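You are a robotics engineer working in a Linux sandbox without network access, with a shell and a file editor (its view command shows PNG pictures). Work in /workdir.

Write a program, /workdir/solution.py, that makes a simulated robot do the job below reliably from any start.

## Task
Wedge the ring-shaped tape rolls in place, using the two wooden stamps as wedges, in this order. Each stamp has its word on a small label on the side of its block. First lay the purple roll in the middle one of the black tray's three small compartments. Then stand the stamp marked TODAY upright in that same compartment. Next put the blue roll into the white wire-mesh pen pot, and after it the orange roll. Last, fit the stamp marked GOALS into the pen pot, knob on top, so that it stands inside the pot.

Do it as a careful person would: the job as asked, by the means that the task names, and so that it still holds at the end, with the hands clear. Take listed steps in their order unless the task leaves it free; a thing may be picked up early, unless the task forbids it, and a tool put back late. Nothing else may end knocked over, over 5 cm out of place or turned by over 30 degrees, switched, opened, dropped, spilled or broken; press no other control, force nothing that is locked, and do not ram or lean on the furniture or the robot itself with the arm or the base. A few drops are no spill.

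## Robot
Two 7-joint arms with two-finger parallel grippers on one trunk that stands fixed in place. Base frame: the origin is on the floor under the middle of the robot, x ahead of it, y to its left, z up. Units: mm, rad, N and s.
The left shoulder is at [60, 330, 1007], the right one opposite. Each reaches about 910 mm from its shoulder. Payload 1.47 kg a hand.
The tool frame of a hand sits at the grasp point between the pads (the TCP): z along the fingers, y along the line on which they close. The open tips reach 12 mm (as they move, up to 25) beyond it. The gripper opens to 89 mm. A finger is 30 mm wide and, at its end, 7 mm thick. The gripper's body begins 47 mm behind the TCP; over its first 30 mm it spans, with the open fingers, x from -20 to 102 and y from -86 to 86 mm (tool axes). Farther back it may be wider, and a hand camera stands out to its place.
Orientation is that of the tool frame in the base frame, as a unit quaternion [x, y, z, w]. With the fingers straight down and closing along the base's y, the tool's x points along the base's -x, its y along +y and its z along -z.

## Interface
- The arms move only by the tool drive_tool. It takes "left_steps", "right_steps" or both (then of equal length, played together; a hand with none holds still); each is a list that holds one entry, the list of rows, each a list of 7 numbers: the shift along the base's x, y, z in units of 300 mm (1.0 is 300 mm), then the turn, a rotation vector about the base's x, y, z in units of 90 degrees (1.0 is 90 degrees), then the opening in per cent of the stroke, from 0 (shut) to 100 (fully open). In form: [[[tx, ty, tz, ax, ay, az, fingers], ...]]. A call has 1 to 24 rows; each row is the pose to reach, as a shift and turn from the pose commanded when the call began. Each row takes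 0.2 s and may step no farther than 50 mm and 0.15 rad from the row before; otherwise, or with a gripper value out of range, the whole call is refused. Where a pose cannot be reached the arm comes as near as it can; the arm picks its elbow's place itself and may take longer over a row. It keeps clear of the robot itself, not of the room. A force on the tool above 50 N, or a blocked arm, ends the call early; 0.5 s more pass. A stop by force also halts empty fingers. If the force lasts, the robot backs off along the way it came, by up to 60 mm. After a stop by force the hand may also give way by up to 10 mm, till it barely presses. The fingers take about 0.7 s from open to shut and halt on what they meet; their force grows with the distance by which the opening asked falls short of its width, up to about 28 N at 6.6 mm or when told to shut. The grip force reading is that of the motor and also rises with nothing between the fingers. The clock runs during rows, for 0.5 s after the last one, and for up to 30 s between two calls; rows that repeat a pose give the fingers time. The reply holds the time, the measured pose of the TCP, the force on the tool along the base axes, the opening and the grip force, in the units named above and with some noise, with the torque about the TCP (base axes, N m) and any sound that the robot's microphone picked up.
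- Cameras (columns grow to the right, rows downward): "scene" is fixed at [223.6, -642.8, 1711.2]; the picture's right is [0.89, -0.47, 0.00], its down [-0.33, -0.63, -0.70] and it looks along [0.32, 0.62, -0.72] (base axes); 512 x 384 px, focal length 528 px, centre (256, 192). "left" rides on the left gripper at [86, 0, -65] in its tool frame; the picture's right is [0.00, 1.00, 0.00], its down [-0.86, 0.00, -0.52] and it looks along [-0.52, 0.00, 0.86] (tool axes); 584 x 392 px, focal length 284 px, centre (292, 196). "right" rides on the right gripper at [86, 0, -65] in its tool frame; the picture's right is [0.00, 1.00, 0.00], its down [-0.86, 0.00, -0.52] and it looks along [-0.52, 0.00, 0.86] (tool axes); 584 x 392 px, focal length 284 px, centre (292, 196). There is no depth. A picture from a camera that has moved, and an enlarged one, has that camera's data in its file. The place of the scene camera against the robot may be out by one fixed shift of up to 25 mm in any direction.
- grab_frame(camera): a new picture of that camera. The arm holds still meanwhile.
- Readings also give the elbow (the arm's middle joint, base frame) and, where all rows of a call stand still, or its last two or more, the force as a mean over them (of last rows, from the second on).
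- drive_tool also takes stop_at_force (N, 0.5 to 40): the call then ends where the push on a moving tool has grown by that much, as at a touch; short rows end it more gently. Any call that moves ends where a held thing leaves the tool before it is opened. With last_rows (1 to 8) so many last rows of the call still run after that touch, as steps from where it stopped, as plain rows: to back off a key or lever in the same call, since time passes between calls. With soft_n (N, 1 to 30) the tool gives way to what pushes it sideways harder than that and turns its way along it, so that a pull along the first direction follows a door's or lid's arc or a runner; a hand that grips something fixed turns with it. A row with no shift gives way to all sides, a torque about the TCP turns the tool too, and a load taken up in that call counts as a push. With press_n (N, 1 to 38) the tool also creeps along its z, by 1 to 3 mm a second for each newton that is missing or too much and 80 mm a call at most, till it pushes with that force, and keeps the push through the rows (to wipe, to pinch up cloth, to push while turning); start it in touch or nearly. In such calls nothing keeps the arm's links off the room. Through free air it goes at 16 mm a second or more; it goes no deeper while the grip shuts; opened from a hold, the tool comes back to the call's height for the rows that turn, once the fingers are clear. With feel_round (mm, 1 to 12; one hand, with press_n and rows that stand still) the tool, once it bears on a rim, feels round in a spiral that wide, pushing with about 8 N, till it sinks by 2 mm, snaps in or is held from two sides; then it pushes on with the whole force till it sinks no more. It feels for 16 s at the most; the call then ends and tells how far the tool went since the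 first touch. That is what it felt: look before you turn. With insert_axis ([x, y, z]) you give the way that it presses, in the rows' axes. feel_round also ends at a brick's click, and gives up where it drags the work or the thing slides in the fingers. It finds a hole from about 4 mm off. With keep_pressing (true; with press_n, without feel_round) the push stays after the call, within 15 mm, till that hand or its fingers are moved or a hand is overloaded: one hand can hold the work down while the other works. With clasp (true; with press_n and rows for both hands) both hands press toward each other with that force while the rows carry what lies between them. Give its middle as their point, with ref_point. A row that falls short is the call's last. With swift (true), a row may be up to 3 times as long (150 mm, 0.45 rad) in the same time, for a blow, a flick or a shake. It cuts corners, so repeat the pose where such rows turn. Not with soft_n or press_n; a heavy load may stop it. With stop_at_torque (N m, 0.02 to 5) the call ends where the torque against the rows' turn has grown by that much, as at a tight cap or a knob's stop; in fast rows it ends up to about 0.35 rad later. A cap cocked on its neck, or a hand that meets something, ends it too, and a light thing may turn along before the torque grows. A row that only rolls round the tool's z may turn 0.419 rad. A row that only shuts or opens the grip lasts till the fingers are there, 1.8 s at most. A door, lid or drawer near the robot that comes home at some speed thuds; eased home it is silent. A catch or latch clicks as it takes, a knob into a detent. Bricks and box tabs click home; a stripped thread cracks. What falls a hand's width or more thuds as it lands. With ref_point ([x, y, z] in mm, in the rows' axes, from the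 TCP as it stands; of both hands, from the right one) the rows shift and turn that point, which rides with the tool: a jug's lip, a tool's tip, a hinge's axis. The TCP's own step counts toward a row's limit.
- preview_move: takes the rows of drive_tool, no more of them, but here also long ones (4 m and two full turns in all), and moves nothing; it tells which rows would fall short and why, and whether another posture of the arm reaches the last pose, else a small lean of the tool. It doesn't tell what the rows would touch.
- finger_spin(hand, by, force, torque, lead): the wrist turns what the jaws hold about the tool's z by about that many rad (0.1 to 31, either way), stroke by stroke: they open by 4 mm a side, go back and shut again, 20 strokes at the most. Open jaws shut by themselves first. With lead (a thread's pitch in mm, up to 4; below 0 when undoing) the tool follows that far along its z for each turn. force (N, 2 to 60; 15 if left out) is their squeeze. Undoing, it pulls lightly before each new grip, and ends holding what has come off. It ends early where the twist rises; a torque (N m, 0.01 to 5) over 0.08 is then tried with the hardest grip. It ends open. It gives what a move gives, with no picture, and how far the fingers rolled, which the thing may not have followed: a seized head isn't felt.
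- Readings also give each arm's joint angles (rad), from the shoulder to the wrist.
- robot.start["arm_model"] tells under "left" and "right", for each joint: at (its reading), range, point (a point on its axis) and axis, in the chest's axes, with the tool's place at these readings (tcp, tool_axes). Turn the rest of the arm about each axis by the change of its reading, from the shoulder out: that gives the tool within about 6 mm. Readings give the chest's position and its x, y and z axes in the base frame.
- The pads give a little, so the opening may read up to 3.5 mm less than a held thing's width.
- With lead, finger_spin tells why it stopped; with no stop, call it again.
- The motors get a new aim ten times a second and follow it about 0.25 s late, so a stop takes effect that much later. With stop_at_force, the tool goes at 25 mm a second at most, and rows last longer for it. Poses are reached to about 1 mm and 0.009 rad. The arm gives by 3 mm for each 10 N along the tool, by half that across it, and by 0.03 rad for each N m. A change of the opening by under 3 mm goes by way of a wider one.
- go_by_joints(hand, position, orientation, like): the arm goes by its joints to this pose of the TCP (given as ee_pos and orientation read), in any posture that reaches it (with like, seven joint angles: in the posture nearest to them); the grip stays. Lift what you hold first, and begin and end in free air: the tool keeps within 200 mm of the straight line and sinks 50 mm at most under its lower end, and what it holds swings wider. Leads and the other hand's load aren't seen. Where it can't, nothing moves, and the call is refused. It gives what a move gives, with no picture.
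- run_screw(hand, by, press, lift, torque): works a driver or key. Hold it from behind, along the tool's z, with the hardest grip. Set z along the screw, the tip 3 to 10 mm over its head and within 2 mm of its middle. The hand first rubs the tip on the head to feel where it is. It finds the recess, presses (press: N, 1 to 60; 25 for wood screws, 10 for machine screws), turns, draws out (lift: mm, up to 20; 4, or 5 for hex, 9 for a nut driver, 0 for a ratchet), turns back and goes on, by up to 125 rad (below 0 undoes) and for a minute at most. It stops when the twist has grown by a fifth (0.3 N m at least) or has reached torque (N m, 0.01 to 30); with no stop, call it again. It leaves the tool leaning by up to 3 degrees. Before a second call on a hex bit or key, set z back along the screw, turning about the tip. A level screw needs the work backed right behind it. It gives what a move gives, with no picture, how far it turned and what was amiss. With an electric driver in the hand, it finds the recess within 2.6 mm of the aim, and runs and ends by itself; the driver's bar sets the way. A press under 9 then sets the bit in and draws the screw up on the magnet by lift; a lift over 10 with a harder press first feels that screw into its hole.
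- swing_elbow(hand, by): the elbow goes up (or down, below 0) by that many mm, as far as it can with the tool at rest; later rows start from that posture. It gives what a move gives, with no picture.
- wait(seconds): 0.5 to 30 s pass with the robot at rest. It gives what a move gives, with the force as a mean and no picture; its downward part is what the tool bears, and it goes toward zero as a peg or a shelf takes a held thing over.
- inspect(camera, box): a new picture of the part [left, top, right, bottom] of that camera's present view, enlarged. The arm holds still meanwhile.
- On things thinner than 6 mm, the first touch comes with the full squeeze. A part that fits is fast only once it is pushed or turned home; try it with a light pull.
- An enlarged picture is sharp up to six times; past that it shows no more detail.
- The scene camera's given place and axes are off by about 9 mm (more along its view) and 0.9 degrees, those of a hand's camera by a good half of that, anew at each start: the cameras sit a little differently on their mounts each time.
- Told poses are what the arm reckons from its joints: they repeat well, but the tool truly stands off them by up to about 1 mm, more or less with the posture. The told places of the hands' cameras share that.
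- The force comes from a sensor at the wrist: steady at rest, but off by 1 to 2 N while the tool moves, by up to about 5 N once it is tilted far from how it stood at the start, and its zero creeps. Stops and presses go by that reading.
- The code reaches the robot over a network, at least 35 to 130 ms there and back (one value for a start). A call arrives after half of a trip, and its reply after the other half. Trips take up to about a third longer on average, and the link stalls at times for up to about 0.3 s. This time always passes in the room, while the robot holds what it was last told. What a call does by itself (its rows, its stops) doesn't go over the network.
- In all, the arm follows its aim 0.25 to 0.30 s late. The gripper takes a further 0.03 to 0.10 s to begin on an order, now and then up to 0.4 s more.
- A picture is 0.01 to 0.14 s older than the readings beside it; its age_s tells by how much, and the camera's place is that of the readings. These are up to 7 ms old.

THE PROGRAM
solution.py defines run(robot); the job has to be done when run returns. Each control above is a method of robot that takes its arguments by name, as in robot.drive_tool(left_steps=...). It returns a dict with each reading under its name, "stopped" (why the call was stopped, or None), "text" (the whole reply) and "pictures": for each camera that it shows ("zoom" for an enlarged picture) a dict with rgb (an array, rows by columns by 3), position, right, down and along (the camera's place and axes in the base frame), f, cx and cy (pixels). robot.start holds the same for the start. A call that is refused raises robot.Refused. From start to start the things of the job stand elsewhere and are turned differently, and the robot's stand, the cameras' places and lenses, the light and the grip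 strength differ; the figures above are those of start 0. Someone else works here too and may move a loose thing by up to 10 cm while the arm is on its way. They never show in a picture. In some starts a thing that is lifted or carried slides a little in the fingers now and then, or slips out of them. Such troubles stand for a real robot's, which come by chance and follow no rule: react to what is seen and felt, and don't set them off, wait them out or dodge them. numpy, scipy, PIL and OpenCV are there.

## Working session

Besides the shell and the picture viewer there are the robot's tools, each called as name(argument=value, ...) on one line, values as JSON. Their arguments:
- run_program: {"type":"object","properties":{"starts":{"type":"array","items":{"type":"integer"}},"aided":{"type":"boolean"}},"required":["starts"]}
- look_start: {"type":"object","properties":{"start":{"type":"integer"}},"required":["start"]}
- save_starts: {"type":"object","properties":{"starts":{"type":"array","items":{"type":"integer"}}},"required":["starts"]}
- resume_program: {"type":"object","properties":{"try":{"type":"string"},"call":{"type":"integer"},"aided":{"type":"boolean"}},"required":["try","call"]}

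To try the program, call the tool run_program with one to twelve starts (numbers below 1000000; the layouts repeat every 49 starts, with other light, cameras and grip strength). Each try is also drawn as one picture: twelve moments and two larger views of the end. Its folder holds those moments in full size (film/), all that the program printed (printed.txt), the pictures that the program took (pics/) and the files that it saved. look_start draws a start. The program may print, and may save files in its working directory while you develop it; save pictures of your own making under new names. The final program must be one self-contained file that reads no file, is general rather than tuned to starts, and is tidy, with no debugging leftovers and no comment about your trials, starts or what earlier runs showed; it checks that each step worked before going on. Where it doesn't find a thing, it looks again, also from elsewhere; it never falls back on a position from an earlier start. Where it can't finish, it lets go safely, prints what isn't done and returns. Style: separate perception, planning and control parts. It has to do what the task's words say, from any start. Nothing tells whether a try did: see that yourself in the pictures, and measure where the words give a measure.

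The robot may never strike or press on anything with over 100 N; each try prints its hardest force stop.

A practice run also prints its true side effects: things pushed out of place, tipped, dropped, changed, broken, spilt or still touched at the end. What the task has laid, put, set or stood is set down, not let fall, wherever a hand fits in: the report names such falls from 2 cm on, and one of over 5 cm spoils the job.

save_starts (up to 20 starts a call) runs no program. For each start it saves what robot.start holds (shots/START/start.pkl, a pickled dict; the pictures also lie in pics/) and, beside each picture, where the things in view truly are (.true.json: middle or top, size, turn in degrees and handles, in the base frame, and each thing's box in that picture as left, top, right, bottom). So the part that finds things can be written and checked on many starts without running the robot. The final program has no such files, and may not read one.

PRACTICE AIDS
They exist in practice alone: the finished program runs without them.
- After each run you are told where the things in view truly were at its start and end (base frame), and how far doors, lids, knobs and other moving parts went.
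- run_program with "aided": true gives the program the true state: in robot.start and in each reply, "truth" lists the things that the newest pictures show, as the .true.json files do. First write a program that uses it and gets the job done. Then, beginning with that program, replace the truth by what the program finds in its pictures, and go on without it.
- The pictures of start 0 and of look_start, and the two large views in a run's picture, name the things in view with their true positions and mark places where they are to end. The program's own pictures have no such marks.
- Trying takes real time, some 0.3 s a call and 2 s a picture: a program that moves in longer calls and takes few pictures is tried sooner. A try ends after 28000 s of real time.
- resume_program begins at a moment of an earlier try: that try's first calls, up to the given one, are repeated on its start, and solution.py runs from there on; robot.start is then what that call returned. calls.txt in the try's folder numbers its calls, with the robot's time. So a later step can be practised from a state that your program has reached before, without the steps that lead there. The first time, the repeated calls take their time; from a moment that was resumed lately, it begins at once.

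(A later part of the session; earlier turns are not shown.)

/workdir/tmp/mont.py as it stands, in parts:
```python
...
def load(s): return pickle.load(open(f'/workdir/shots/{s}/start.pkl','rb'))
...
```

View /workdir/tmp/m0.png

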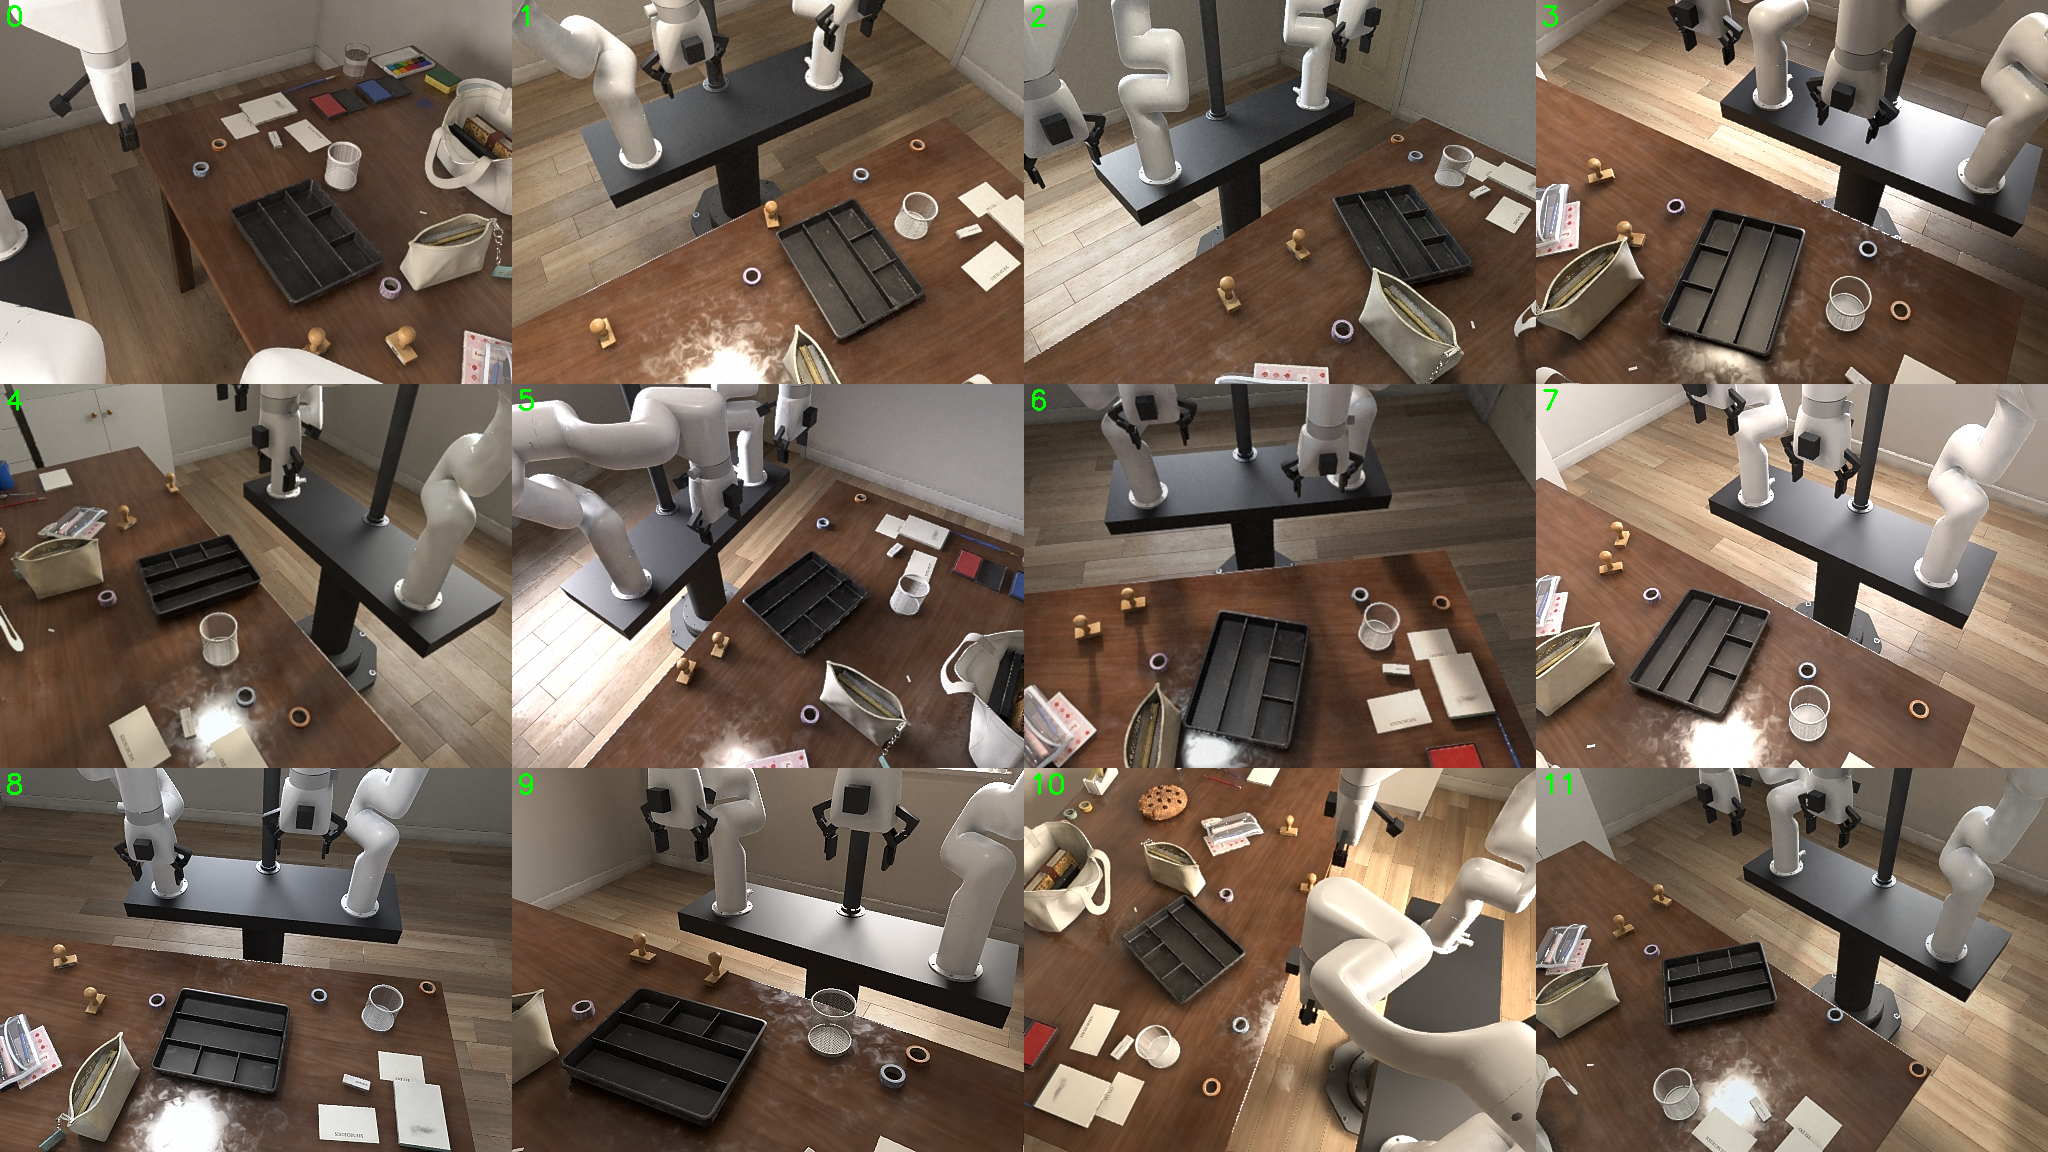

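```bash
cd /workdir; cat > tmp/truth.py <<'E'
import json,pickle,numpy as np
def truth(s):
    T={}
    for c in ['scene','left','right']:
        for t in json.load(open(f'/workdir/shots/{s}/pics/000_{c}.true.json'))['things']:
            k=(t['name'],tuple(t.get('centre',t.get('top',[0]))))
            T.setdefault(k,t)
    o={'stamps':[],'other':[]}
    for t in T.values():
        n=t['name']
        if n=='washi tape roll': o[{20:'purple',15:'blue',10:'orange'}[int(t['size'][2])]]=t
        elif n=='rubber stamp': o['stamps'].append(t)
        elif n=='pen pot':
            if 'centre' in t: o['pot']=t
        elif n=='tray': o['cell']=t
        else: o['other'].append(t)
    return o
if __name__=='__main__':
  L=np.array([60,330]);R=np.array([60,-330])
  for s in range(40):
    o=truth(s)
    def f(t):
        p=np.array(t.get('centre',t.get('top'))[:2]); return f"({p[0]:.0f},{p[1]:.0f}) L{np.linalg.norm(p-L):.0f} R{np.linalg.norm(p-R):.0f}"
    def g(t,S):
        p=np.array(t.get('centre',t.get('top'))[:2]); return f"{np.linalg.norm(p-S):.0f}"
    print(s,'cell',f(o['cell']),int(o['cell']['yaw']),'pot',f(o['pot']),'P',g(o['purple'],R),'B',g(o['blue'],L),'O',g(o['orange'],L),'S',[g(t,R) for t in o['stamps']],[t for t in o['other'] if 'drawer' not in t['name'] or 'size' not in t])
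E
python3 tmp/truth.py; grep -l drawer shots/3/pics/*true*; python3 -c "
import sys; sys.path.insert(0,'tmp')
from truth import *
print(truth(3)['other'])"; python3 -c "
import PIL; from PIL import features; print(PIL.__version__, features.check('freetype2'))"; fc-list | head; which gcc g++
```

```text
0 cell (758,-1) L773 R772 91 pot (880,134) L843 R942 P 736 B 511 O 600 S ['510', '657'] []
1 cell (677,44) L680 R722 177 pot (665,185) L622 R795 P 532 B 438 O 408 S ['456', '541'] []
2 cell (726,43) L725 R763 153 pot (663,291) L604 R866 P 719 B 477 O 378 S ['513', '517'] []
3 cell (656,-147) L763 R623 13 pot (592,166) L557 R727 P 497 B 412 O 476 S ['621', '561'] []
4 cell (546,-110) L656 R533 -6 pot (617,228) L566 R788 P 780 B 568 O 511 S ['591', '425'] []
5 cell (629,-113) L721 R609 76 pot (808,61) L795 R844 P 674 B 395 O 449 S ['375', '381'] []
6 cell (751,22) L757 R775 162 pot (659,273) L602 R850 P 610 B 484 O 547 S ['432', '512'] []
7 cell (625,15) L647 R662 -167 pot (657,252) L602 R834 P 535 B 514 O 451 S ['542', '469'] []
8 cell (712,-31) L745 R717 86 pot (517,360) L458 R828 P 502 B 429 O 379 S ['525', '440'] []
9 cell (567,-91) L659 R561 -83 pot (462,162) L436 R635 P 578 B 435 O 360 S ['391', '365'] []
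10 cell (815,46) L807 R843 153 pot (700,276) L642 R881 P 688 B 511 O 487 S ['435', '642'] []
11 cell (582,-150) L709 R552 -35 pot (913,101) L883 R956 P 607 B 444 O 450 S ['632', '475'] []
12 cell (726,40) L726 R762 160 pot (512,426) L462 R881 P 599 B 423 O 328 S ['405', '420'] []
13 cell (710,6) L726 R732 -102 pot (544,319) L484 R810 P 608 B 462 O 496 S ['507', '428'] []
14 cell (735,18) L744 R759 -169 pot (691,202) L644 R825 P 660 B 502 O 424 S ['593', '591'] []
15 cell (558,-77) L643 R559 178 pot (605,75) L602 R679 P 612 B 553 O 517 S ['667', '520'] []
16 cell (780,-54) L816 R771 55 pot (715,274) L657 R891 P 603 B 521 O 570 S ['669', '472'] []
17 cell (557,-30) L614 R581 -90 pot (825,138) L789 R897 P 628 B 528 O 442 S ['528', '448'] []
18 cell (507,-30) L574 R538 -90 pot (623,257) L568 R813 P 504 B 465 O 341 S ['347', '373'] []
19 cell (572,-6) L612 R606 179 pot (655,179) L614 R783 P 636 B 509 O 665 S ['482', '560'] []
20 cell (592,-29) L642 R611 -93 pot (456,109) L453 R591 P 547 B 423 O 494 S ['394', '540'] []
21 cell (547,-52) L619 R561 -81 pot (679,218) L629 R827 P 588 B 501 O 629 S ['602', '677'] []
22 cell (782,-55) L818 R773 20 pot (616,349) L556 R878 P 617 B 448 O 399 S ['404', '557'] []
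23 cell (669,33) L678 R709 -159 pot (576,375) L518 R874 P 643 B 601 O 472 S ['405', '415'] []
24 cell (670,-36) L711 R677 95 pot (721,194) L675 R844 P 492 B 402 O 510 S ['671', '539'] []
25 cell (621,-115) L716 R601 -3 pot (737,229) L684 R878 P 813 B 549 O 674 S ['622', '641'] []
26 cell (572,-43) L633 R587 -96 pot (652,221) L602 R809 P 527 B 405 O 456 S ['622', '415'] []
27 cell (808,-77) L852 R790 81 pot (503,81) L508 R604 P 586 B 516 O 506 S ['463', '388'] []
28 cell (473,161) L446 R642 138 pot (674,195) L629 R808 P 454 B 243 O 266 S ['379', '303'] [{'name': 'eraser', 'centre': [555.0, 400.0, 756.0], 'size': [62.0, 22.0, 12.0], 'yaw': -102.0, 'tilt': 0, 'foot_top_z': [750.0, 762.0], 'box': [372, 282, 402, 303]}, {'name': 'sticker sheet', 'centre': [663.0, -180.0, 807.0], 'corners': [[721.0, -185.0, 862.0], [606.0, -170.0, 862.0], [605.0, -173.0, 751.0], [720.0, -189.0, 751.0]], 'top_z': 862.0, 'own_corners': [[605.0, -173.0, 751.0], [720.0, -189.0, 751.0], [721.0, -185.0, 862.0], [606.0, -170.0, 862.0]], 'lies_open': 0.1, 'box': [98, 235, 129, 281]}, {'name': 'sticker sheet', 'centre': [663.0, -178.0, 805.0], 'corners': [[724.0, -185.0, 859.0], [603.0, -169.0, 859.0], [602.0, -171.0, 751.0], [723.0, -187.0, 751.0]], 'top_z': 859.0, 'own_corners': [[602.0, -171.0, 751.0], [723.0, -187.0, 751.0], [724.0, -185.0, 859.0], [603.0, -169.0, 859.0]], 'lies_open': 0.1, 'box': [98, 235, 130, 284]}, {'name': 'canvas zip pouch', 'centre': [671.0, -155.0, 808.0], 'corners': [[759.0, -135.0, 750.0], [592.0, -113.0, 750.0], [583.0, -176.0, 751.0], [751.0, -199.0, 750.0]], 'top_z': 878.0, 'box': [91, 219, 165, 325]}, {'name': 'kraft card', 'centre': [666.0, -182.0, 807.0], 'corners': [[711.0, -185.0, 863.0], [622.0, -174.0, 863.0], [622.0, -178.0, 751.0], [711.0, -189.0, 751.0]], 'top_z':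 863.0, 'own_corners': [[622.0, -178.0, 751.0], [711.0, -189.0, 751.0], [711.0, -185.0, 863.0], [622.0, -174.0, 863.0]], 'lies_open': 0.12, 'box': [100, 242, 123, 276]}, {'name': 'grey notebook cover', 'centre': [671.0, -162.0, 803.0], 'handles': [[672.0, -161.0, 852.0]], 'moves': 'turns', 'axis': [-0.99, 0.13, 0.0], 'pivot': [671.0, -162.0, 752.0], 'now': -0.0, 'shut_open': [0.0, 180.0]}, {'name': 'grey notebook', 'centre': [670.0, -170.0, 802.0], 'size': [103.0, 144.0, 15.0], 'yaw': 83.0, 'tilt': 91, 'foot_top_z': [751.0, 854.0], 'box': [97, 234, 137, 296]}]
29 cell (731,-59) L776 R724 83 pot (672,292) L613 R873 P 544 B 509 O 431 S ['611', '454'] []
30 cell (778,1) L790 R791 104 pot (532,313) L472 R798 P 592 B 450 O 466 S ['413', '526'] []
31 cell (596,-66) L666 R597 1 pot (762,210) L712 R886 P 541 B 343 O 398 S ['476', '367'] []
32 cell (502,-17) L562 R542 -86 pot (782,118) L752 R850 P 595 B 355 O 475 S ['331', '480'] []
33 cell (676,67) L670 R733 158 pot (639,272) L582 R835 P 655 B 480 O 580 S ['517', '659'] []
34 cell (456,-62) L557 R478 -94 pot (772,27) L774 R796 P 483 B 346 O 349 S ['352', '558'] [{'name': 'sticker sheet', 'centre': [813.0, -329.0, 807.0], 'corners': [[871.0, -335.0, 862.0], [756.0, -320.0, 862.0], [755.0, -323.0, 751.0], [870.0, -339.0, 751.0]], 'top_z': 862.0, 'own_corners': [[755.0, -323.0, 751.0], [870.0, -339.0, 751.0], [871.0, -335.0, 862.0], [756.0, -320.0, 862.0]], 'lies_open': 0.1}, {'name': 'sticker sheet', 'centre': [813.0, -328.0, 805.0], 'corners': [[874.0, -335.0, 859.0], [753.0, -319.0, 859.0], [752.0, -321.0, 751.0], [873.0, -337.0, 751.0]], 'top_z': 859.0, 'own_corners': [[752.0, -321.0, 751.0], [873.0, -337.0, 751.0], [874.0, -335.0, 859.0], [753.0, -319.0, 859.0]], 'lies_open': 0.1, 'box': [0, 212, 16, 220]}, {'name': 'kraft card',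 'centre': [816.0, -332.0, 807.0], 'corners': [[861.0, -335.0, 863.0], [772.0, -324.0, 863.0], [772.0, -328.0, 751.0], [861.0, -339.0, 751.0]], 'top_z': 863.0, 'own_corners': [[772.0, -328.0, 751.0], [861.0, -339.0, 751.0], [861.0, -335.0, 863.0], [772.0, -324.0, 863.0]], 'lies_open': 0.12}, {'name': 'canvas zip pouch', 'centre': [821.0, -305.0, 808.0], 'corners': [[909.0, -285.0, 750.0], [742.0, -263.0, 750.0], [733.0, -326.0, 751.0], [901.0, -349.0, 750.0]], 'top_z': 878.0, 'box': [0, 202, 47, 280]}, {'name': 'grey notebook', 'centre': [820.0, -320.0, 802.0], 'size': [103.0, 144.0, 15.0], 'yaw': 83.0, 'tilt': 91, 'foot_top_z': [751.0, 854.0], 'box': [0, 213, 19, 223]}, {'name': 'pen', 'centre': [710.0, -571.0, 760.0], 'size': [142.0, 12.0, 10.0], 'yaw': -142.0, 'tilt': 53, 'foot_top_z': [752.0, 768.0]}, {'name': 'grey notebook cover', 'centre': [822.0, -312.0, 803.0], 'handles': [[822.0, -311.0, 852.0]], 'moves': 'turns', 'axis': [-0.99, 0.13, 0.0], 'pivot': [821.0, -312.0, 752.0], 'now': -0.0, 'shut_open': [0.0, 180.0]}]
35 cell (683,-113) L764 R660 82 pot (584,367) L525 R872 P 677 B 591 O 644 S ['549', '563'] []
36 cell (854,-8) L863 R857 82 pot (608,332) L548 R859 P 547 B 438 O 404 S ['399', '439'] []
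37 cell (582,-67) L656 R585 -104 pot (682,162) L644 R793 P 639 B 587 O 443 S ['720', '524'] []
38 cell (693,-24) L725 R703 158 pot (641,391) L584 R926 P 684 B 624 O 484 S ['591', '595'] []
39 cell (467,100) L467 R592 154 pot (698,213) L649 R838 P 485 B 383 O 399 S ['519', '267'] [{'name': 'canvas zip pouch', 'centre': [721.0, -205.0, 808.0], 'corners': [[809.0, -185.0, 750.0], [642.0, -163.0, 750.0], [633.0, -226.0, 751.0], [801.0, -249.0, 750.0]], 'top_z': 878.0, 'box': [0, 122, 96, 196]}, {'name': 'sticker sheet', 'centre': [713.0, -230.0, 807.0], 'corners': [[771.0, -235.0, 862.0], [656.0, -220.0, 862.0], [655.0, -223.0, 751.0], [770.0, -239.0, 751.0]], 'top_z': 862.0, 'own_corners': [[655.0, -223.0, 751.0], [770.0, -239.0, 751.0], [771.0, -235.0, 862.0], [656.0, -220.0, 862.0]], 'lies_open': 0.1, 'box': [15, 128, 69, 142]}, {'name': 'sticker sheet', 'centre': [713.0, -228.0, 805.0], 'corners': [[774.0, -235.0, 859.0], [653.0, -219.0, 859.0], [652.0, -221.0, 751.0], [773.0, -237.0, 751.0]], 'top_z': 859.0, 'own_corners': [[652.0, -221.0, 751.0], [773.0, -237.0, 751.0], [774.0, -235.0, 859.0], [653.0, -219.0, 859.0]], 'lies_open': 0.1, 'box': [14, 128, 71, 145]}, {'name': 'kraft card', 'centre': [716.0, -232.0, 807.0], 'corners': [[761.0, -235.0, 863.0], [672.0, -224.0, 863.0], [671.0, -228.0, 751.0], [761.0, -239.0, 751.0]], 'top_z': 863.0, 'own_corners': [[671.0, -228.0, 751.0], [761.0, -239.0, 751.0], [761.0, -235.0, 863.0], [672.0, -224.0, 863.0]], 'lies_open': 0.12, 'box': [19, 129, 60, 140]}, {'name': 'yellow notebook cover', 'centre': [728.0, -199.0, 807.0], 'handles': [[728.0, -199.0, 857.0]], 'moves': 'turns', 'axis': [-0.99, 0.13, 0.0], 'pivot': [728.0, -200.0, 754.0], 'now': 0.0, 'shut_open': [0.0, 180.0]}, {'name': 'white memo book', 'centre': [729.0, -190.0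, 803.0], 'size': [104.0, 146.0, 11.0], 'yaw': -90.0, 'tilt': 90, 'foot_top_z': [751.0, 855.0]}, {'name': 'grey notebook', 'centre': [720.0, -220.0, 802.0], 'size': [103.0, 144.0, 15.0], 'yaw': 83.0, 'tilt': 91, 'foot_top_z': [751.0, 854.0], 'box': [7, 130, 74, 149]}]
shots/3/pics/000_left.true.json
shots/3/pics/000_right.true.json
shots/3/pics/000_scene.true.json
[{'name': 'drawer tray', 'centre': [639.0, -76.0, 767.0], 'size': [300.0, 240.0, 35.0], 'yaw': 13.0, 'tilt': 0, 'foot_top_z': [750.0, 785.0], 'box': [123, 208, 270, 356]}]
12.3.0 Truebash: fc-list: command not found
which: no gcc in (/usr/local/sbin:/usr/local/bin:/usr/sbin:/usr/bin:/sbin:/bin)
which: no g++ in (/usr/local/sbin:/usr/local/bin:/usr/sbin:/usr/bin:/sbin:/bin)
```

View /workdir/tmp/m24.png

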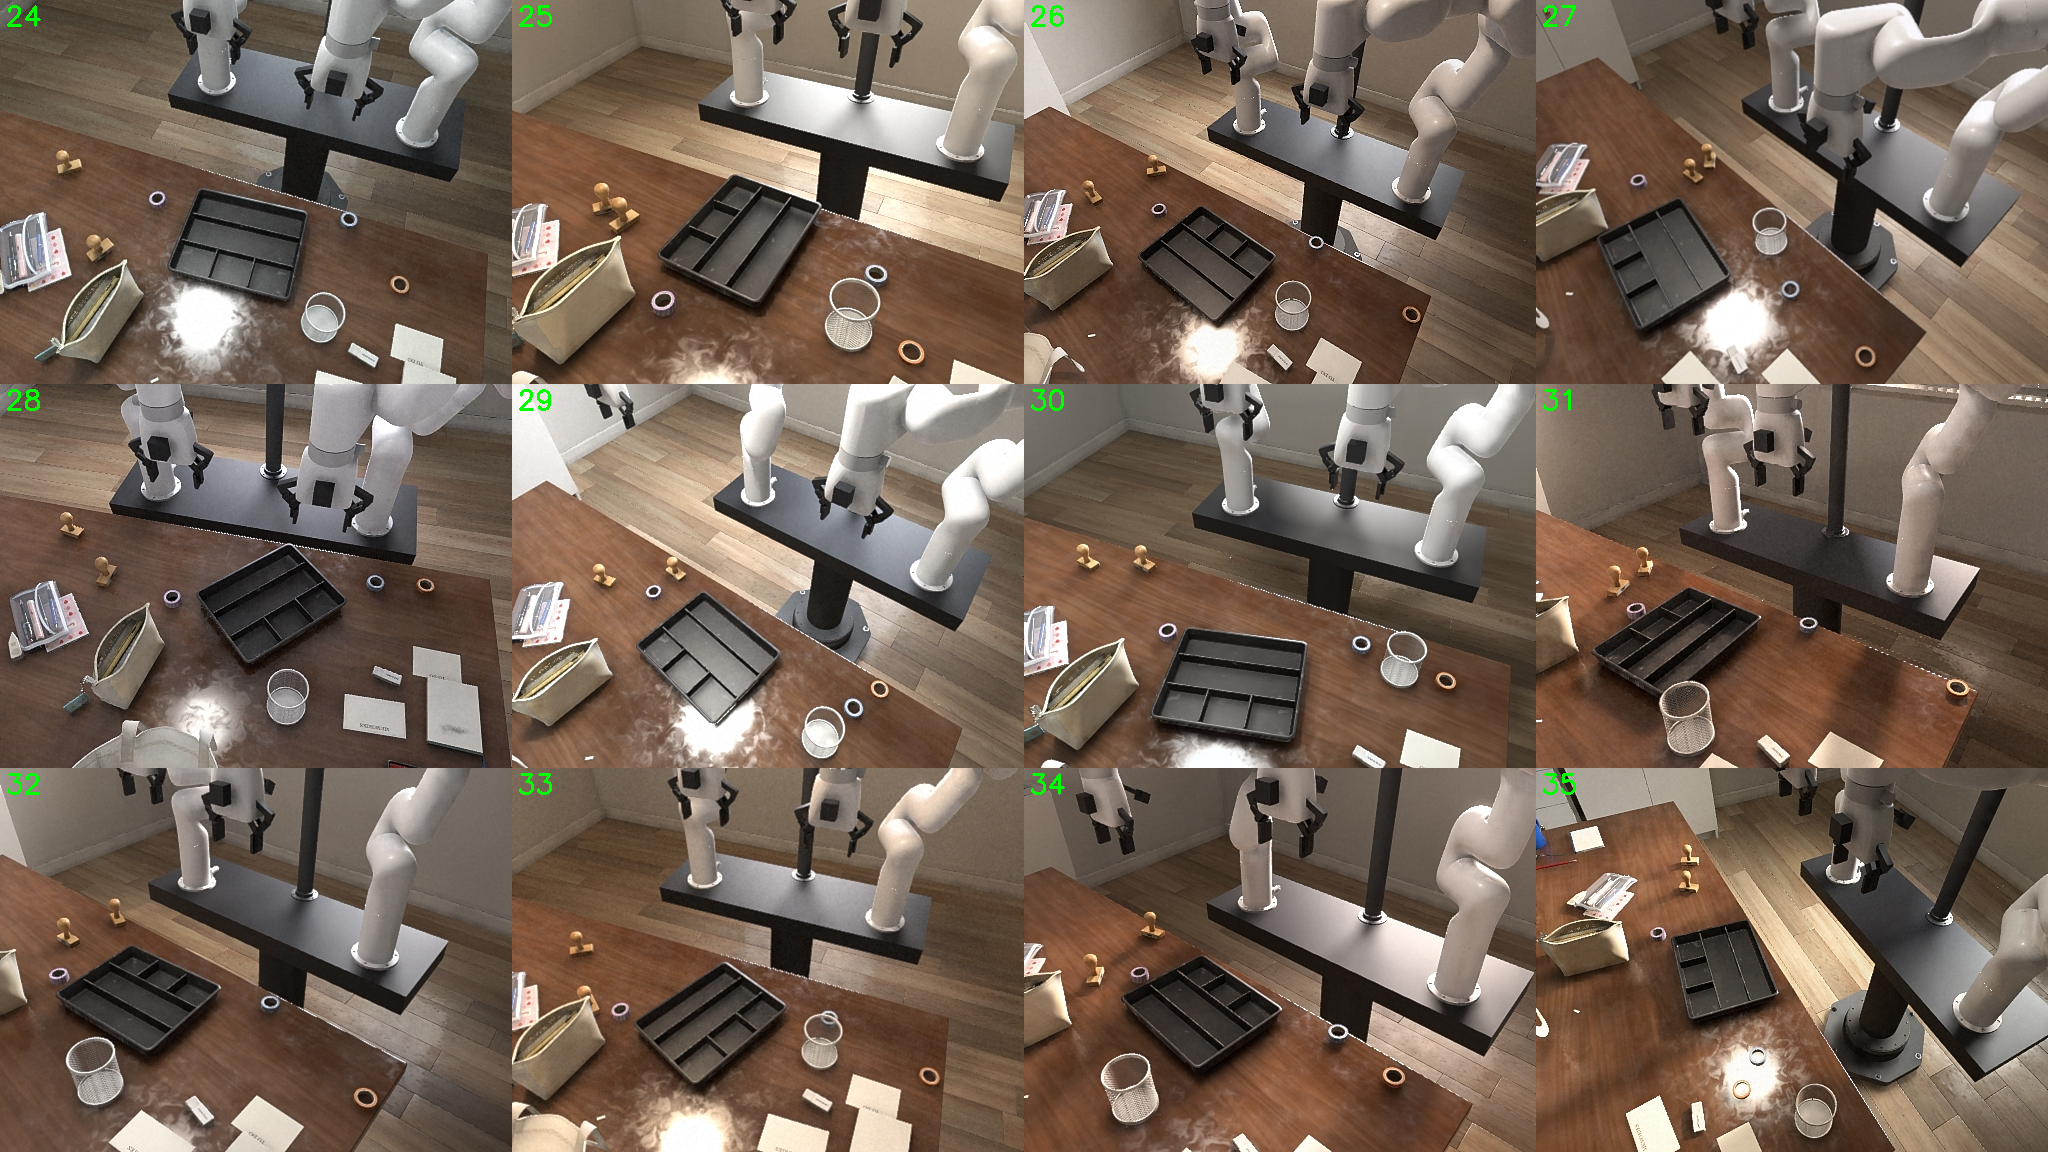

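```bash
cd /workdir; mkdir -p dev; cat > dev/xlib.py <<'E'
import numpy as np, pickle, time
from scipy.spatial.transform import Rotation as Rot
DOWN=np.array([[-1.,0,0],[0,1,0],[0,0,-1]])
def rz(a): return Rot.from_euler('z',a,degrees=True).as_matrix()
def ry(a): return Rot.from_euler('y',a,degrees=True).as_matrix()
def rx(a): return Rot.from_euler('x',a,degrees=True).as_matrix()
class X:
    def __init__(s,robot):
        s.r=robot; s.last=robot.start; s.n=0
        s.p={h:np.array(robot.start[h+'_ee_pos'],float) for h in('left','right')}
        s.R={h:Rot.from_quat(robot.start[h+'_orientation']).as_matrix() for h in('left','right')}
        s.g={'left':100,'right':100}; s.shots={}
    def move(s,h,p=None,R=None,g=None,step=40,hold=0,**kw):
        p=s.p[h] if p is None else np.array(p,float); R=s.R[h] if R is None else R
        g=s.g[h] if g is None else g
        d=p-s.p[h]; w=Rot.from_matrix(R@s.R[h].T).as_rotvec()
        n=max(1,int(np.ceil(max(np.linalg.norm(d)/step,np.linalg.norm(w)/0.14))))
        done=0
        while done<n:
            k=min(n-done,24-hold)
            rows=[[*(d*i/n/300),*(w*i/n/(np.pi/2)),g] for i in range(1,k+1)]
            rows+=[rows[-1]]*hold
            t=time.time()
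            o=s.r.drive_tool(**{h+'_steps':[[[float(x) for x in r] for r in rows]]},**kw); done+=k
            s.last=o
            if o['stopped']: break
        s.g[h]=g
        e=np.array(o[h+'_ee_pos'])
        print(h,'to',p.round(1),'got',e,'F',o[h+'_wrist_force'],'w',o[h+'_grip_width'],o[h+'_grip_force'],'stop',o['stopped'],'t',o['time_s'],'real %.1f'%(time.time()-t),list(o.get('pictures',{})))
        if o['stopped']:
            s.p[h]=e; s.R[h]=Rot.from_quat(o[h+'_orientation']).as_matrix()
        else: s.p[h]=p; s.R[h]=R
        return o
    def shot(s,name,cam,box=None):
        t=time.time()
        o=s.r.grab_frame(camera=cam) if box is None else s.r.inspect(camera=cam,box=[int(round(b)) for b in box])
        pic=o['pictures'][cam if box is None else 'zoom']
        print('shot',name,pic['rgb'].shape,'f',pic['f'],pic['cx'],pic['cy'],'real %.1f'%(time.time()-t),'t',o.get('time_s'))
        s.shots[name]=o; return pic
    def zoom_on(s,name,cam,pic,P,half):
        u=proj(pic,P); H,W=pic['rgb'].shape[:2]
        hw,hh=half,half*H/W
        u=np.clip(u,[hw,hh],[W-hw,H-hh])
        return s.shot(name,cam,[u[0]-hw,u[1]-hh,u[0]+hw,u[1]+hh])
    def save(s): pickle.dump(s.shots,open('shots.pkl','wb'))
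def proj(pic,P):
    d=np.array(P,float)-pic['position']; z=d@pic['along']
    return np.stack([pic['cx']+pic['f']*(d@pic['right'])/z,pic['cy']+pic['f']*(d@pic['down'])/z],-1)
def things(o):
    r={'stamps':[]}
    for t in o['truth']:
        n=t['name']
        if n=='washi tape roll' and 'centre' in t: r[{20:'purple',15:'blue',10:'orange'}[int(round(t['size'][2]))]]=t
        elif n=='rubber stamp': r['stamps'].append(t)
        elif n=='pen pot' and 'centre' in t: r['pot']=t
        elif n=='tray': r['cell']=t
    return r
E
cat > dev/x1.py <<'E'
def run(robot):
    x=X(robot); print(robot.start.keys()); print(robot.start['truth'])
    T=things(robot.start)
    try:
        sc=robot.start['pictures']['scene']
        x.shot('r_open','right')
        x.zoom_on('grip_open','scene',sc,x.p['right']+[0,0,40],64)
        o=x.move('right',g=47,hold=4); print(o['text']); x.shot('r_42','right')
        o=x.move('right',g=0,hold=4); x.shot('r_0','right')
        x.move('right',g=100,hold=4)
        P=np.array(T['purple']['centre'])
        x.move('right',P+[0,0,200]); x.shot('purple200','right')
        x.move('right',P+[0,0,60]); p=x.shot('purple60','right'); x.zoom_on('purple60z','right',p,P,73)
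        x.move('right',P+[0,0,200])
        for i,S in enumerate(T['stamps']):
            P=np.array(S['centre'])
            for k,yaw in enumerate([S['yaw']+90,S['yaw']-90]):
                yaw=(yaw+180)%360-180
                try:
                    x.move('right',P+[0,0,150]); 
                    x.move('right',R=DOWN); x.move('right',P+[0,0,100]+rz(yaw)@[-70,0,0],rz(yaw*0.99)@DOWN)
                    p=x.shot(f'stamp{i}_{k}','right'); x.zoom_on(f'stamp{i}_{k}z','right',p,P,73)
                    x.move('right',P+[0,0,150],DOWN)
                except robot.Refused as e: print('refused',e)
        x.move('right',[400,-400,1050],DOWN)
        P=np.array(T['pot']['centre'])
        x.move('left',P+[0,0,200]); p=x.shot('pot200','left'); x.zoom_on('pot200z','left',p,P,98)
        x.move('left',P+[0,0,100]); p=x.shot('pot100','left')
        x.move('left',P+[0,0,200])
        for c in['blue','orange']:
            P=np.array(T[c]['centre']); x.move('left',P+[0,0,200]); x.move('left',P+[0,0,80]); p=x.shot(c,'left'); x.zoom_on(c+'z','left',p,P,73); x.move('left',P+[0,0,200])
        P=np.array(T['cell']['top']); x.move('left',P+[0,0,250]); x.shot('cell250','left')
        x.move('left',P+[0,0,120]); p=x.shot('cell120','left'); x.zoom_on('cell120z','left',p,P,98)
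        x.move('left',[400,300,1000])
        for g in[100,47,35,0]:
            x.move('left',g=g,hold=4); x.zoom_on(f'grip{g}','scene',sc,x.p['left']+[0,0,40],64)
        print(robot.preview_move(left_steps=[[[1,0,0,0,0,0,0],[1.3,0,-0.5,0,0,0,0],[1.5,0,-0.5,0,0,0,0]]]))
    finally: x.save()
E
cat dev/xlib.py dev/x1.py > solution.py
```

```text
(no output)
```

run_program(starts=[1], aided=true)

```text
start 1: the program ran to its end; ended at 83 s after 69 calls; force stops 0; side effects: none; picture: runs/003_start1/film.png
truly, at the start (base frame, mm): washi tape roll middle [584.0, -241.0, 760.0], turned 51.0 degrees; tray top [677.0, 44.0, 754.0], turned 177.0 degrees; rubber stamp middle [463.0, -116.0, 789.0], turned 160.0 degrees; washi tape roll middle [469.0, 172.0, 757.0], turned -22.0 degrees; pen pot middle [665.0, 185.0, 799.0], turned -169.0 degrees; washi tape roll middle [464.0, 385.0, 755.0], turned 36.0 degrees; rubber stamp middle [536.0, -588.0, 789.0], turned 2.0 degrees; pen pot top [665.0, 185.0, 754.0], turned -169.0 degrees
truly, at the end (base frame, mm): washi tape roll middle [591.0, -178.0, 760.0], turned 49.0 degrees; tray top [677.0, 44.0, 754.0], turned 177.0 degrees; rubber stamp middle [463.0, -116.0, 789.0], turned 160.0 degrees; washi tape roll middle [469.0, 172.0, 757.0], turned -22.0 degrees; pen pot middle [665.0, 185.0, 799.0], turned -169.0 degrees; washi tape roll middle [464.0, 385.0, 755.0], turned 36.0 degrees; rubber stamp middle [536.0, -588.0, 789.0], turned 2.0 degrees; pen pot top [665.0, 185.0, 754.0], turned -169.0 degrees; index card middle [698.0, 410.0, 750.0], its own corners [[661.0, 462.0, 750.0], [661.0, 357.0, 750.0], [735.0, 357.0, 750.0], [735.0, 462.0, 750.0]], 100% lying open; eraser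 middle [755.0, 300.0, 756.0], turned -102.0 degrees
truly, parts that move: yellow notebook cover turns from 0 (shut) to 180 (open) degrees: 0 at the start, 0 to 0 on the way, 0 at the end; white memo book cover turns from 0 (shut) to 180 (open) degrees: -0 at the start, -0 to -0 on the way, -0 at the end; black sticker album cover turns from 0 (shut) to 180 (open) degrees: -0 at the start, -0 to -0 on the way, -0 at the end; pink sticker book cover turns from 0 (shut) to 180 (open) degrees: -0 at the start, -0 to -0 on the way, -0 at the end
(384, 512, 3) f 1719.4 -284.0 668.0 real 0.5 t None
left to [ 400.  300. 1000.] got [ 398.3  302.2 1000. ] F [-0.1, 0.3, -0.2] w 31.3 0.0 stop None t 80.7 real 1.0 []
shot grip35 (384, 512, 3) f 1719.4 -284.0 668.0 real 0.5 t None
left to [ 400.  300. 1000.] got [ 398.3  302.2 1000. ] F [-0.3, 0.1, 0.2] w 0.0 18.1 stop None t 82.9 real 1.3 []
shot grip0 (384, 512, 3) f 1719.4 -284.0 668.0 real 0.6 t None
{'stopped': None, 'text': 'left hand would fall short: row 2, 3 (row 2: joint 1 at its end (1 is at the shoulder); short by 22.0 mm and 0.0 rad; no clear posture reaches the last pose from here; it does with the tool turned by [0.0, -0.524, 0.0] rad about the base axes)', 'left hand would fall short': 'row 2, 3 (row 2: joint 1 at its end (1 is at the shoulder); short by 22.0 mm and 0.0 rad; no clear posture reaches the last pose from here; it does with the tool turned by [0.0, -0.524, 0.0] rad about the base axes)', 'truth': [{'name': 'washi tape roll', 'centre': [591.0, -178.0, 760.0], 'size': [42.0, 42.0, 20.0], 'yaw': 49.0, 'tilt': 0, 'foot_top_z': [750.0, 770.0]}, {'name': 'tray', 'top': [677.0, 44.0, 754.0], 'size': [84.0, 66.0], 'yaw': 177.0}, {'name': 'rubber stamp', 'centre': [463.0, -116.0, 789.0], 'size': [62.0, 31.0, 78.0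], 'yaw': 160.0, 'tilt': 0, 'foot_top_z': [750.0, 828.0], 'handles': [[463.0, -116.0, 811.0]]}, {'name': 'washi tape roll', 'centre': [469.0, 172.0, 757.0], 'size': [42.0, 42.0, 15.0], 'yaw': -22.0, 'tilt': 0, 'foot_top_z': [750.0, 765.0]}, {'name': 'pen pot', 'centre': [665.0, 185.0, 799.0], 'size': [80.0, 80.0, 98.0], 'yaw': -169.0, 'tilt': 0, 'foot_top_z': [750.0, 848.0]}, {'name': 'washi tape roll', 'centre': [464.0, 385.0, 755.0], 'size': [42.0, 42.0, 10.0], 'yaw': 36.0, 'tilt': 0, 'foot_top_z': [750.0, 760.0]}, {'name': 'rubber stamp', 'centre': [536.0, -588.0, 789.0], 'size': [62.0, 31.0, 78.0], 'yaw': 2.0, 'tilt': 0, 'foot_top_z': [750.0, 828.0], 'handles': [[536.0, -588.0, 811.0]]}, {'name': 'pen pot', 'top': [665.0, 185.0, 754.0], 'size': [55.0, 55.0], 'yaw': -169.0}, {'name': 'index card', 'centre': [698.0, 410.0, 750.0], 'corners': [[735.0, 357.0, 750.0], [735.0, 462.0, 750.0], [661.0, 462.0, 750.0], [661.0, 357.0, 750.0]], 'top_z': 750.0, 'own_corners': [[661.0, 462.0, 750.0], [661.0, 357.0, 750.0], [735.0, 357.0, 750.0], [735.0, 462.0, 750.0]], 'lies_open': 1.0}, {'name': 'eraser', 'centre': [755.0, 300.0, 756.0], 'size': [62.0, 22.0, 12.0], 'yaw': -102.0, 'tilt': 0, 'foot_top_z': [750.0, 762.0]}], 'pictures': {}}
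```

```bash
cd /workdir; ls runs/003_start1 runs/003_start1/pics | head -100; cut -c1-260 runs/003_start1/printed.txt | tail -n +3; head -20 runs/003_start1/calls.txt | cut -c1-200
```

```text
runs/003_start1:
calls.txt
film
film.png
pics
printed.txt
shots.pkl
solution.py

runs/003_start1/pics:
000_left.json
000_left.png
000_right.json
000_right.png
000_scene.json
000_scene.png
001_right.json
001_right.png
002_zoom.json
002_zoom.png
004_right.json
004_right.png
006_right.json
006_right.png
010_right.json
010_right.png
012_right.json
012_right.png
013_zoom.json
013_zoom.png
020_right.json
020_right.png
021_zoom.json
021_zoom.png
027_right.json
027_right.png
028_zoom.json
028_zoom.png
034_right.json
034_right.png
036_zoom.json
036_zoom.png
042_right.json
042_right.png
043_zoom.json
043_zoom.png
048_left.json
048_left.png
049_zoom.json
049_zoom.png
051_left.json
051_left.png
057_left.json
057_left.png
058_zoom.json
058_zoom.png
062_left.json
062_left.png
063_zoom.json
063_zoom.png
067_left.json
067_left.png
070_left.json
070_left.png
071_zoom.json
071_zoom.png
075_zoom.json
075_zoom.png
077_zoom.json
077_zoom.png
079_zoom.json
079_zoom.png
082_zoom.json
082_zoom.png
shot r_open (392, 584, 3) f 283.6 292.0 196.0 real 0.6 t None
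shot grip_open (384, 512, 3) f 1719.4 580.0 668.0 real 0.4 t None
right to [ 327.1 -215.5 1159.4] got [ 327.2 -215.4 1159.4] F [-0.1, 0.1, 0.1] w 42.1 0.0 stop None t 2.3 real 1.1 []
time_s: 2.3
left_ee_pos: [369.2, 131.8, 1160.6]
left_orientation: [0.0, 1.0, 0.0, 0.001]
left_wrist_force: [0.1, 0.0, 0.1]
left_mean force: [0.02, -0.05, -0.01]
left_torque: [0.0, 0.01, 0.01]
left_grip_width: 88.9
left_grip_force: 0.0
left_joint angles: [0.922, -0.34, -0.267, 1.812, -0.089, 1.658, -2.48]
left_elbow: [41.1, 378.0, 1300.1]
right_ee_pos: [327.2, -215.4, 1159.4]
right_orientation: [0.001, 1.0, -0.001, -0.001]
right_wrist_force: [-0.1, 0.1, 0.1]
right_mean force: [0.01, 0.0, 0.0]
right_torque: [-0.02, -0.02, -0.01]
right_grip_width: 42.1
right_grip_force: 0.0
right_joint angles: [1.133, -0.661, -0.426, 1.988, -0.262, 1.765, -2.402]
right_elbow: [19.1, -467.9, 1267.9]
right joints allow a turn about the tool's z of: [6.283, -1.92]
chest position: [0.1, -0.0, 1007.0]
chest axes: [[1.0, 0.0, 0.0], [0.0, 1.0, 0.0], [0.0, 0.0, 1.0]]
shot r_42 (392, 584, 3) f 283.6 292.0 196.0 real 0.5 t None
right to [ 327.1 -215.5 1159.4] got [ 327.2 -215.4 1159.3] F [-0.2, 0.0, -0.2] w 0.0 19.3 stop None t 4.5 real 1.3 []
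shot r_0 (392, 584, 3) f 283.6 292.0 196.0 real 0.6 t None
right to [ 327.1 -215.5 1159.4] got [ 327.2 -215.4 1159.3] F [-0.2, 0.0, 0.2] w 88.9 0.1 stop None t 6.8 real 1.5 []
right to [ 584. -241.  960.] got [ 584.3 -242.2  960.6] F [-0.2, -0.4, 0.6] w 88.9 0.1 stop None t 9.3 real 2.1 []
shot purple200 (392, 584, 3) f 283.6 292.0 196.0 real 0.7 t None
right to [ 584. -241.  820.] got [ 584.  -240.3  820.4] F [-0.2, 0.1, 0.4] w 88.9 0.0 stop None t 10.9 real 1.2 []
shot purple60 (392, 584, 3) f 283.6 292.0 196.0 real 0.6 t None
shot purple60z (392, 584, 3) f 1134.4 296.0 116.0 real 0.4 t None
right to [ 584. -241.  960.] got [ 583.6 -241.3  960.2] F [-0.2, -0.1, -0.3] w 88.9 0.0 stop None t 12.6 real 0.9 []
right to [ 463. -116.  939.] got [ 462.5 -115.6  938.8] F [0.0, 0.1, -0.2] w 88.9 0.1 stop None t 14.2 real 1.2 []
right to [ 463. -116.  939.] got [ 462.8 -115.6  938.5] F [-0.5, 0.1, -0.1] w 88.9 0.0 stop None t 15.1 real 0.5 []
right to [486.9 -50.2 889. ] got [486.7 -50.  888.3] F [-0.4, -0.2, 0.0] w 88.9 0.1 stop None t 18.6 real 2.2 []
shot stamp0_0 (392, 584, 3) f 283.6 292.0 196.0 real 0.9 t None
shot stamp0_0z (392, 584, 3) f 1134.4 300.0 -60.0 real 0.5 t None
right to [ 463. -116.  939.] got [ 463.  -116.4  939.1] F [-0.2, -0.1, 0.1] w 88.9 0.0 stop None t 22.3 real 2.3 []
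right to [ 463. -116.  939.] got [ 463.1 -116.1  939. ] F [-0.2, -0.2, -0.3] w 88.9 0.0 stop None t 23.1 real 0.5 []
right to [ 463. -116.  939.] got [ 463.1 -116.2  938.9] F [-0.3, -0.2, 0.2] w 88.9 0.1 stop None t 24.0 real 0.6 []
right to [ 439.1 -181.8  889. ] got [ 439.  -182.2  889.6] F [-0.3, 0.2, 0.1] w 88.9 0.1 stop None t 28.3 real 3.1 []
shot stamp0_1 (392, 584, 3) f 283.6 292.0 196.0 real 0.7 t None
shot stamp0_1z (392, 584, 3) f 1134.4 284.0 -56.0 real 0.5 t None
right to [ 463. -116.  939.] got [ 463.2 -115.3  939.3] F [-0.3, -0.4, 0.0] w 88.9 0.0 stop None t 31.0 real 1.5 []
right to [ 536. -588.  939.] got [ 535.9 -588.1  938.7] F [-0.3, 0.2, 0.3] w 88.9 0.1 stop None t 34.0 real 2.1 []
right to [ 536. -588.  939.] got [ 535.9 -587.8  938.9] F [0.1, 0.0, 0.4] w 88.9 0.1 stop None t 34.9 real 0.5 []
right to [ 538.4 -658.   889. ] got [ 536.1 -595.3  933.8] F [-0.3, 0.0, -0.2] w 88.9 0.1 stop None t 35.9 real 0.7 []
shot stamp1_0 (392, 584, 3) f 283.6 292.0 196.0 real 0.6 t None
shot stamp1_0z (392, 584, 3) f 1134.4 260.0 368.0 real 0.6 t None
right to [ 536. -588.  939.] got [ 533.9 -524.9  983.1] F [0.0, -0.2, 0.0] w 88.9 0.1 stop None t 39.2 real 1.9 []
right to [ 536. -588.  939.] got [ 534.  -525.   983.2] F [-0.2, -0.3, 0.1] w 88.9 0.1 stop None t 40.1 real 0.5 []
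right to [ 536. -588.  939.] got [ 534.  -525.   983.3] F [-0.1, -0.1, 0.1] w 88.9 0.0 stop None t 40.9 real 0.5 []
right to [ 533.6 -518.   889. ] got [ 530.8 -455.   933.8] F [-0.5, 0.3, 0.0] w 88.9 0.1 stop None t 43.8 real 1.6 []
shot stamp1_1 (392, 584, 3) f 283.6 292.0 196.0 real 0.7 t None
shot stamp1_1z (392, 584, 3) f 1134.4 -344.0 268.0 real 0.5 t None
right to [ 536. -588.  939.] got [ 533.7 -525.6  983.4] F [-0.2, -0.3, -0.1] w 88.9 0.1 stop None t 46.9 real 2.0 []
right to [ 400. -400. 1050.] got [ 397.5 -337.1 1094. ] F [-0.1, -0.6, -0.2] w 88.9 0.0 stop None t 49.0 real 1.7 []
left to [665. 185. 999.] got [ 664.5  184.5 1000.3] F [0.3, 0.0, 0.2] w 88.9 0.1 stop None t 52.2 real 2.3 []
shot pot200 (392, 584, 3) f 283.6 292.0 196.0 real 0.6 t None
shot pot200z (392, 584, 3) f 842.2 292.0 386.1 real 0.5 t None
left to [665. 185. 899.] got [664.8 184.6 900. ] F [0.0, 0.1, -0.6] w 88.9 0.1 stop None t 53.9 real 1.0 []
shot pot100 (392, 584, 3) f 283.6 292.0 196.0 real 0.7 t None
left to [665. 185. 999.] got [664.4 185.3 998.8] F [-0.1, 0.0, -0.4] w 88.9 0.0 stop None t 55.2 real 1.4 []
left to [469. 172. 957.] got [469.5 172.1 957.1] F [-0.5, -0.3, 0.0] w 88.9 0.0 stop None t 57.9 real 2.2 []
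left to [469. 172. 837.] got [468.8 172.9 836.2] F [-0.1, -0.2, 0.0] w 88.9 0.1 stop None t 59.3 real 1.2 []
shot blue (392, 584, 3) f 283.6 292.0 196.0 real 0.7 t None
shot bluez (392, 584, 3) f 1134.4 300.0 188.0 real 0.5 t None
left to [469. 172. 957.] got [469.  172.1 956.9] F [-0.6, 0.4, -0.4] w 88.9 0.1 stop None t 60.8 real 1.0 []
left to [464. 385. 955.] got [464.3 385.6 954.8] F [-0.1, 0.1, -0.2] w 88.9 0.1 stop None t 62.6 real 1.4 []
left to [464. 385. 835.] got [464.3 384.3 835.2] F [0.7, -0.2, 0.1] w 88.9 0.1 stop None t 63.9 real 1.2 []
shot orange (392, 584, 3) f 283.6 292.0 196.0 real 0.6 t None
shot orangez (392, 584, 3) f 1134.4 296.0 188.0 real 0.5 t None
left to [464. 385. 955.] got [464.3 385.7 954.8] F [0.5, 0.8, -0.1] w 88.9 0.0 stop None t 65.4 real 0.9 []
left to [ 677.   44. 1004.] got [ 676.    46.9 1004.1] F [-0.2, 0.2, 0.4] w 88.9 0.1 stop None t 68.7 real 2.7 []
shot cell250 (392, 584, 3) f 283.6 292.0 196.0 real 0.6 t None
left to [677.  44. 874.] got [675.7  47.7 872.8] F [-0.1, 0.2, -0.3] w 88.9 0.1 stop None t 70.5 real 1.3 []
shot cell120 (392, 584, 3) f 283.6 292.0 196.0 real 0.7 t None
shot cell120z (392, 584, 3) f 845.0 306.9 272.0 real 0.5 t None
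left to [ 400.  300. 1000.] got [398.8 303.  999.9] F [0.0, 0.1, 0.0] w 88.9 0.0 stop None t 74.2 real 2.2 []
left to [ 400.  300. 1000.] got [398.3 302.2 999.9] F [-0.3, 0.1, 0.0] w 88.9 0.1 stop None t 76.6 real 1.3 []
shot grip100 (384, 512, 3) f 1719.4 -284.0 668.0 real 0.7 t None
left to [ 400.  300. 1000.] got [ 398.3  302.2 1000. ] F [0.0, 0.3, 0.0] w 42.1 0.1 stop None t 78.7 real 1.7 []
shot grip47 (384, 512, 3) f 1719.4 -284.0 668.0 real 0.5 t None
left to [ 400.  300. 1000.] got [ 398.3  302.2 1000. ] F [-0.1, 0.3, -0.2] w 31.3 0.0 stop None t 80.7 real 1.0 []
shot grip35 (384, 512, 3) f 1719.4 -284.0 668.0 real 0.5 t None
left to [ 400.  300. 1000.] got [ 398.3  302.2 1000. ] F [-0.3, 0.1, 0.2] w 0.0 18.1 stop None t 82.9 real 1.3 []
shot grip0 (384, 512, 3) f 1719.4 -284.0 668.0 real 0.6 t None
{'stopped': None, 'text': 'left hand would fall short: row 2, 3 (row 2: joint 1 at its end (1 is at the shoulder); short by 22.0 mm and 0.0 rad; no clear posture reaches the last pose from here; it does with the tool turned by [0.0, -0.524, 0.0] rad about the 
1 0.1 s grab_frame
2 0.2 s inspect
3 2.3 s drive_tool
4 2.4 s grab_frame
5 4.5 s drive_tool
6 4.6 s grab_frame
7 6.8 s drive_tool
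8 9.3 s drive_tool
9 9.4 s grab_frame
10 10.9 s drive_tool
11 11.0 s grab_frame
12 11.1 s inspect
13 12.6 s drive_tool
14 14.2 s drive_tool
15 15.1 s drive_tool
16 18.6 s drive_tool
17 18.7 s grab_frame
18 18.8 s inspect
19 22.3 s drive_tool
20 23.1 s drive_tool
```

```bash
cd /workdir; cat > tmp/sheet.py <<'E'
import pickle,sys,cv2,numpy as np
def pic_of(o):
    p=o['pictures']; return list(p.values())[0] if 'zoom' not in p else p['zoom']
def sheet(ims,names,out,cols=3,W=584,H=392):
    L=[]
    for im,n in zip(ims,names):
        c=np.zeros((H,W,3),np.uint8); s=min(W/im.shape[1],H/im.shape[0]); 
        if abs(s-1)>0.03: im=cv2.resize(im,None,fx=s,fy=s,interpolation=cv2.INTER_AREA if s<1 else cv2.INTER_CUBIC)
        im=im[:H,:W]; c[:im.shape[0],:im.shape[1]]=im[:,:,::-1] if im.ndim==3 else im[:,:,None]
        cv2.putText(c,str(n),(4,16),0,0.55,(0,255,0),1); L.append(c)
    while len(L)%cols: L.append(L[0]*0)
    cv2.imwrite(out,np.vstack([np.hstack(L[i:i+cols]) for i in range(0,len(L),cols)]))
if __name__=='__main__':
    S=pickle.load(open(sys.argv[1]+'/shots.pkl','rb')); names=sys.argv[2:] or list(S)
    sheet([pic_of(S[n])['rgb'] for n in names],names,'/workdir/tmp/v.png')
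E
python3 tmp/sheet.py runs/003_start1 r_open r_42 r_0 purple60 purple60z stamp0_0 stamp0_0z stamp0_1z pot200z pot100 bluez orangez; cp tmp/v.png tmp/v1.png;  python3 tmp/sheet.py runs/003_start1 cell250 cell120 cell120z grip_open grip47 grip0
```

```text
(no output)
```

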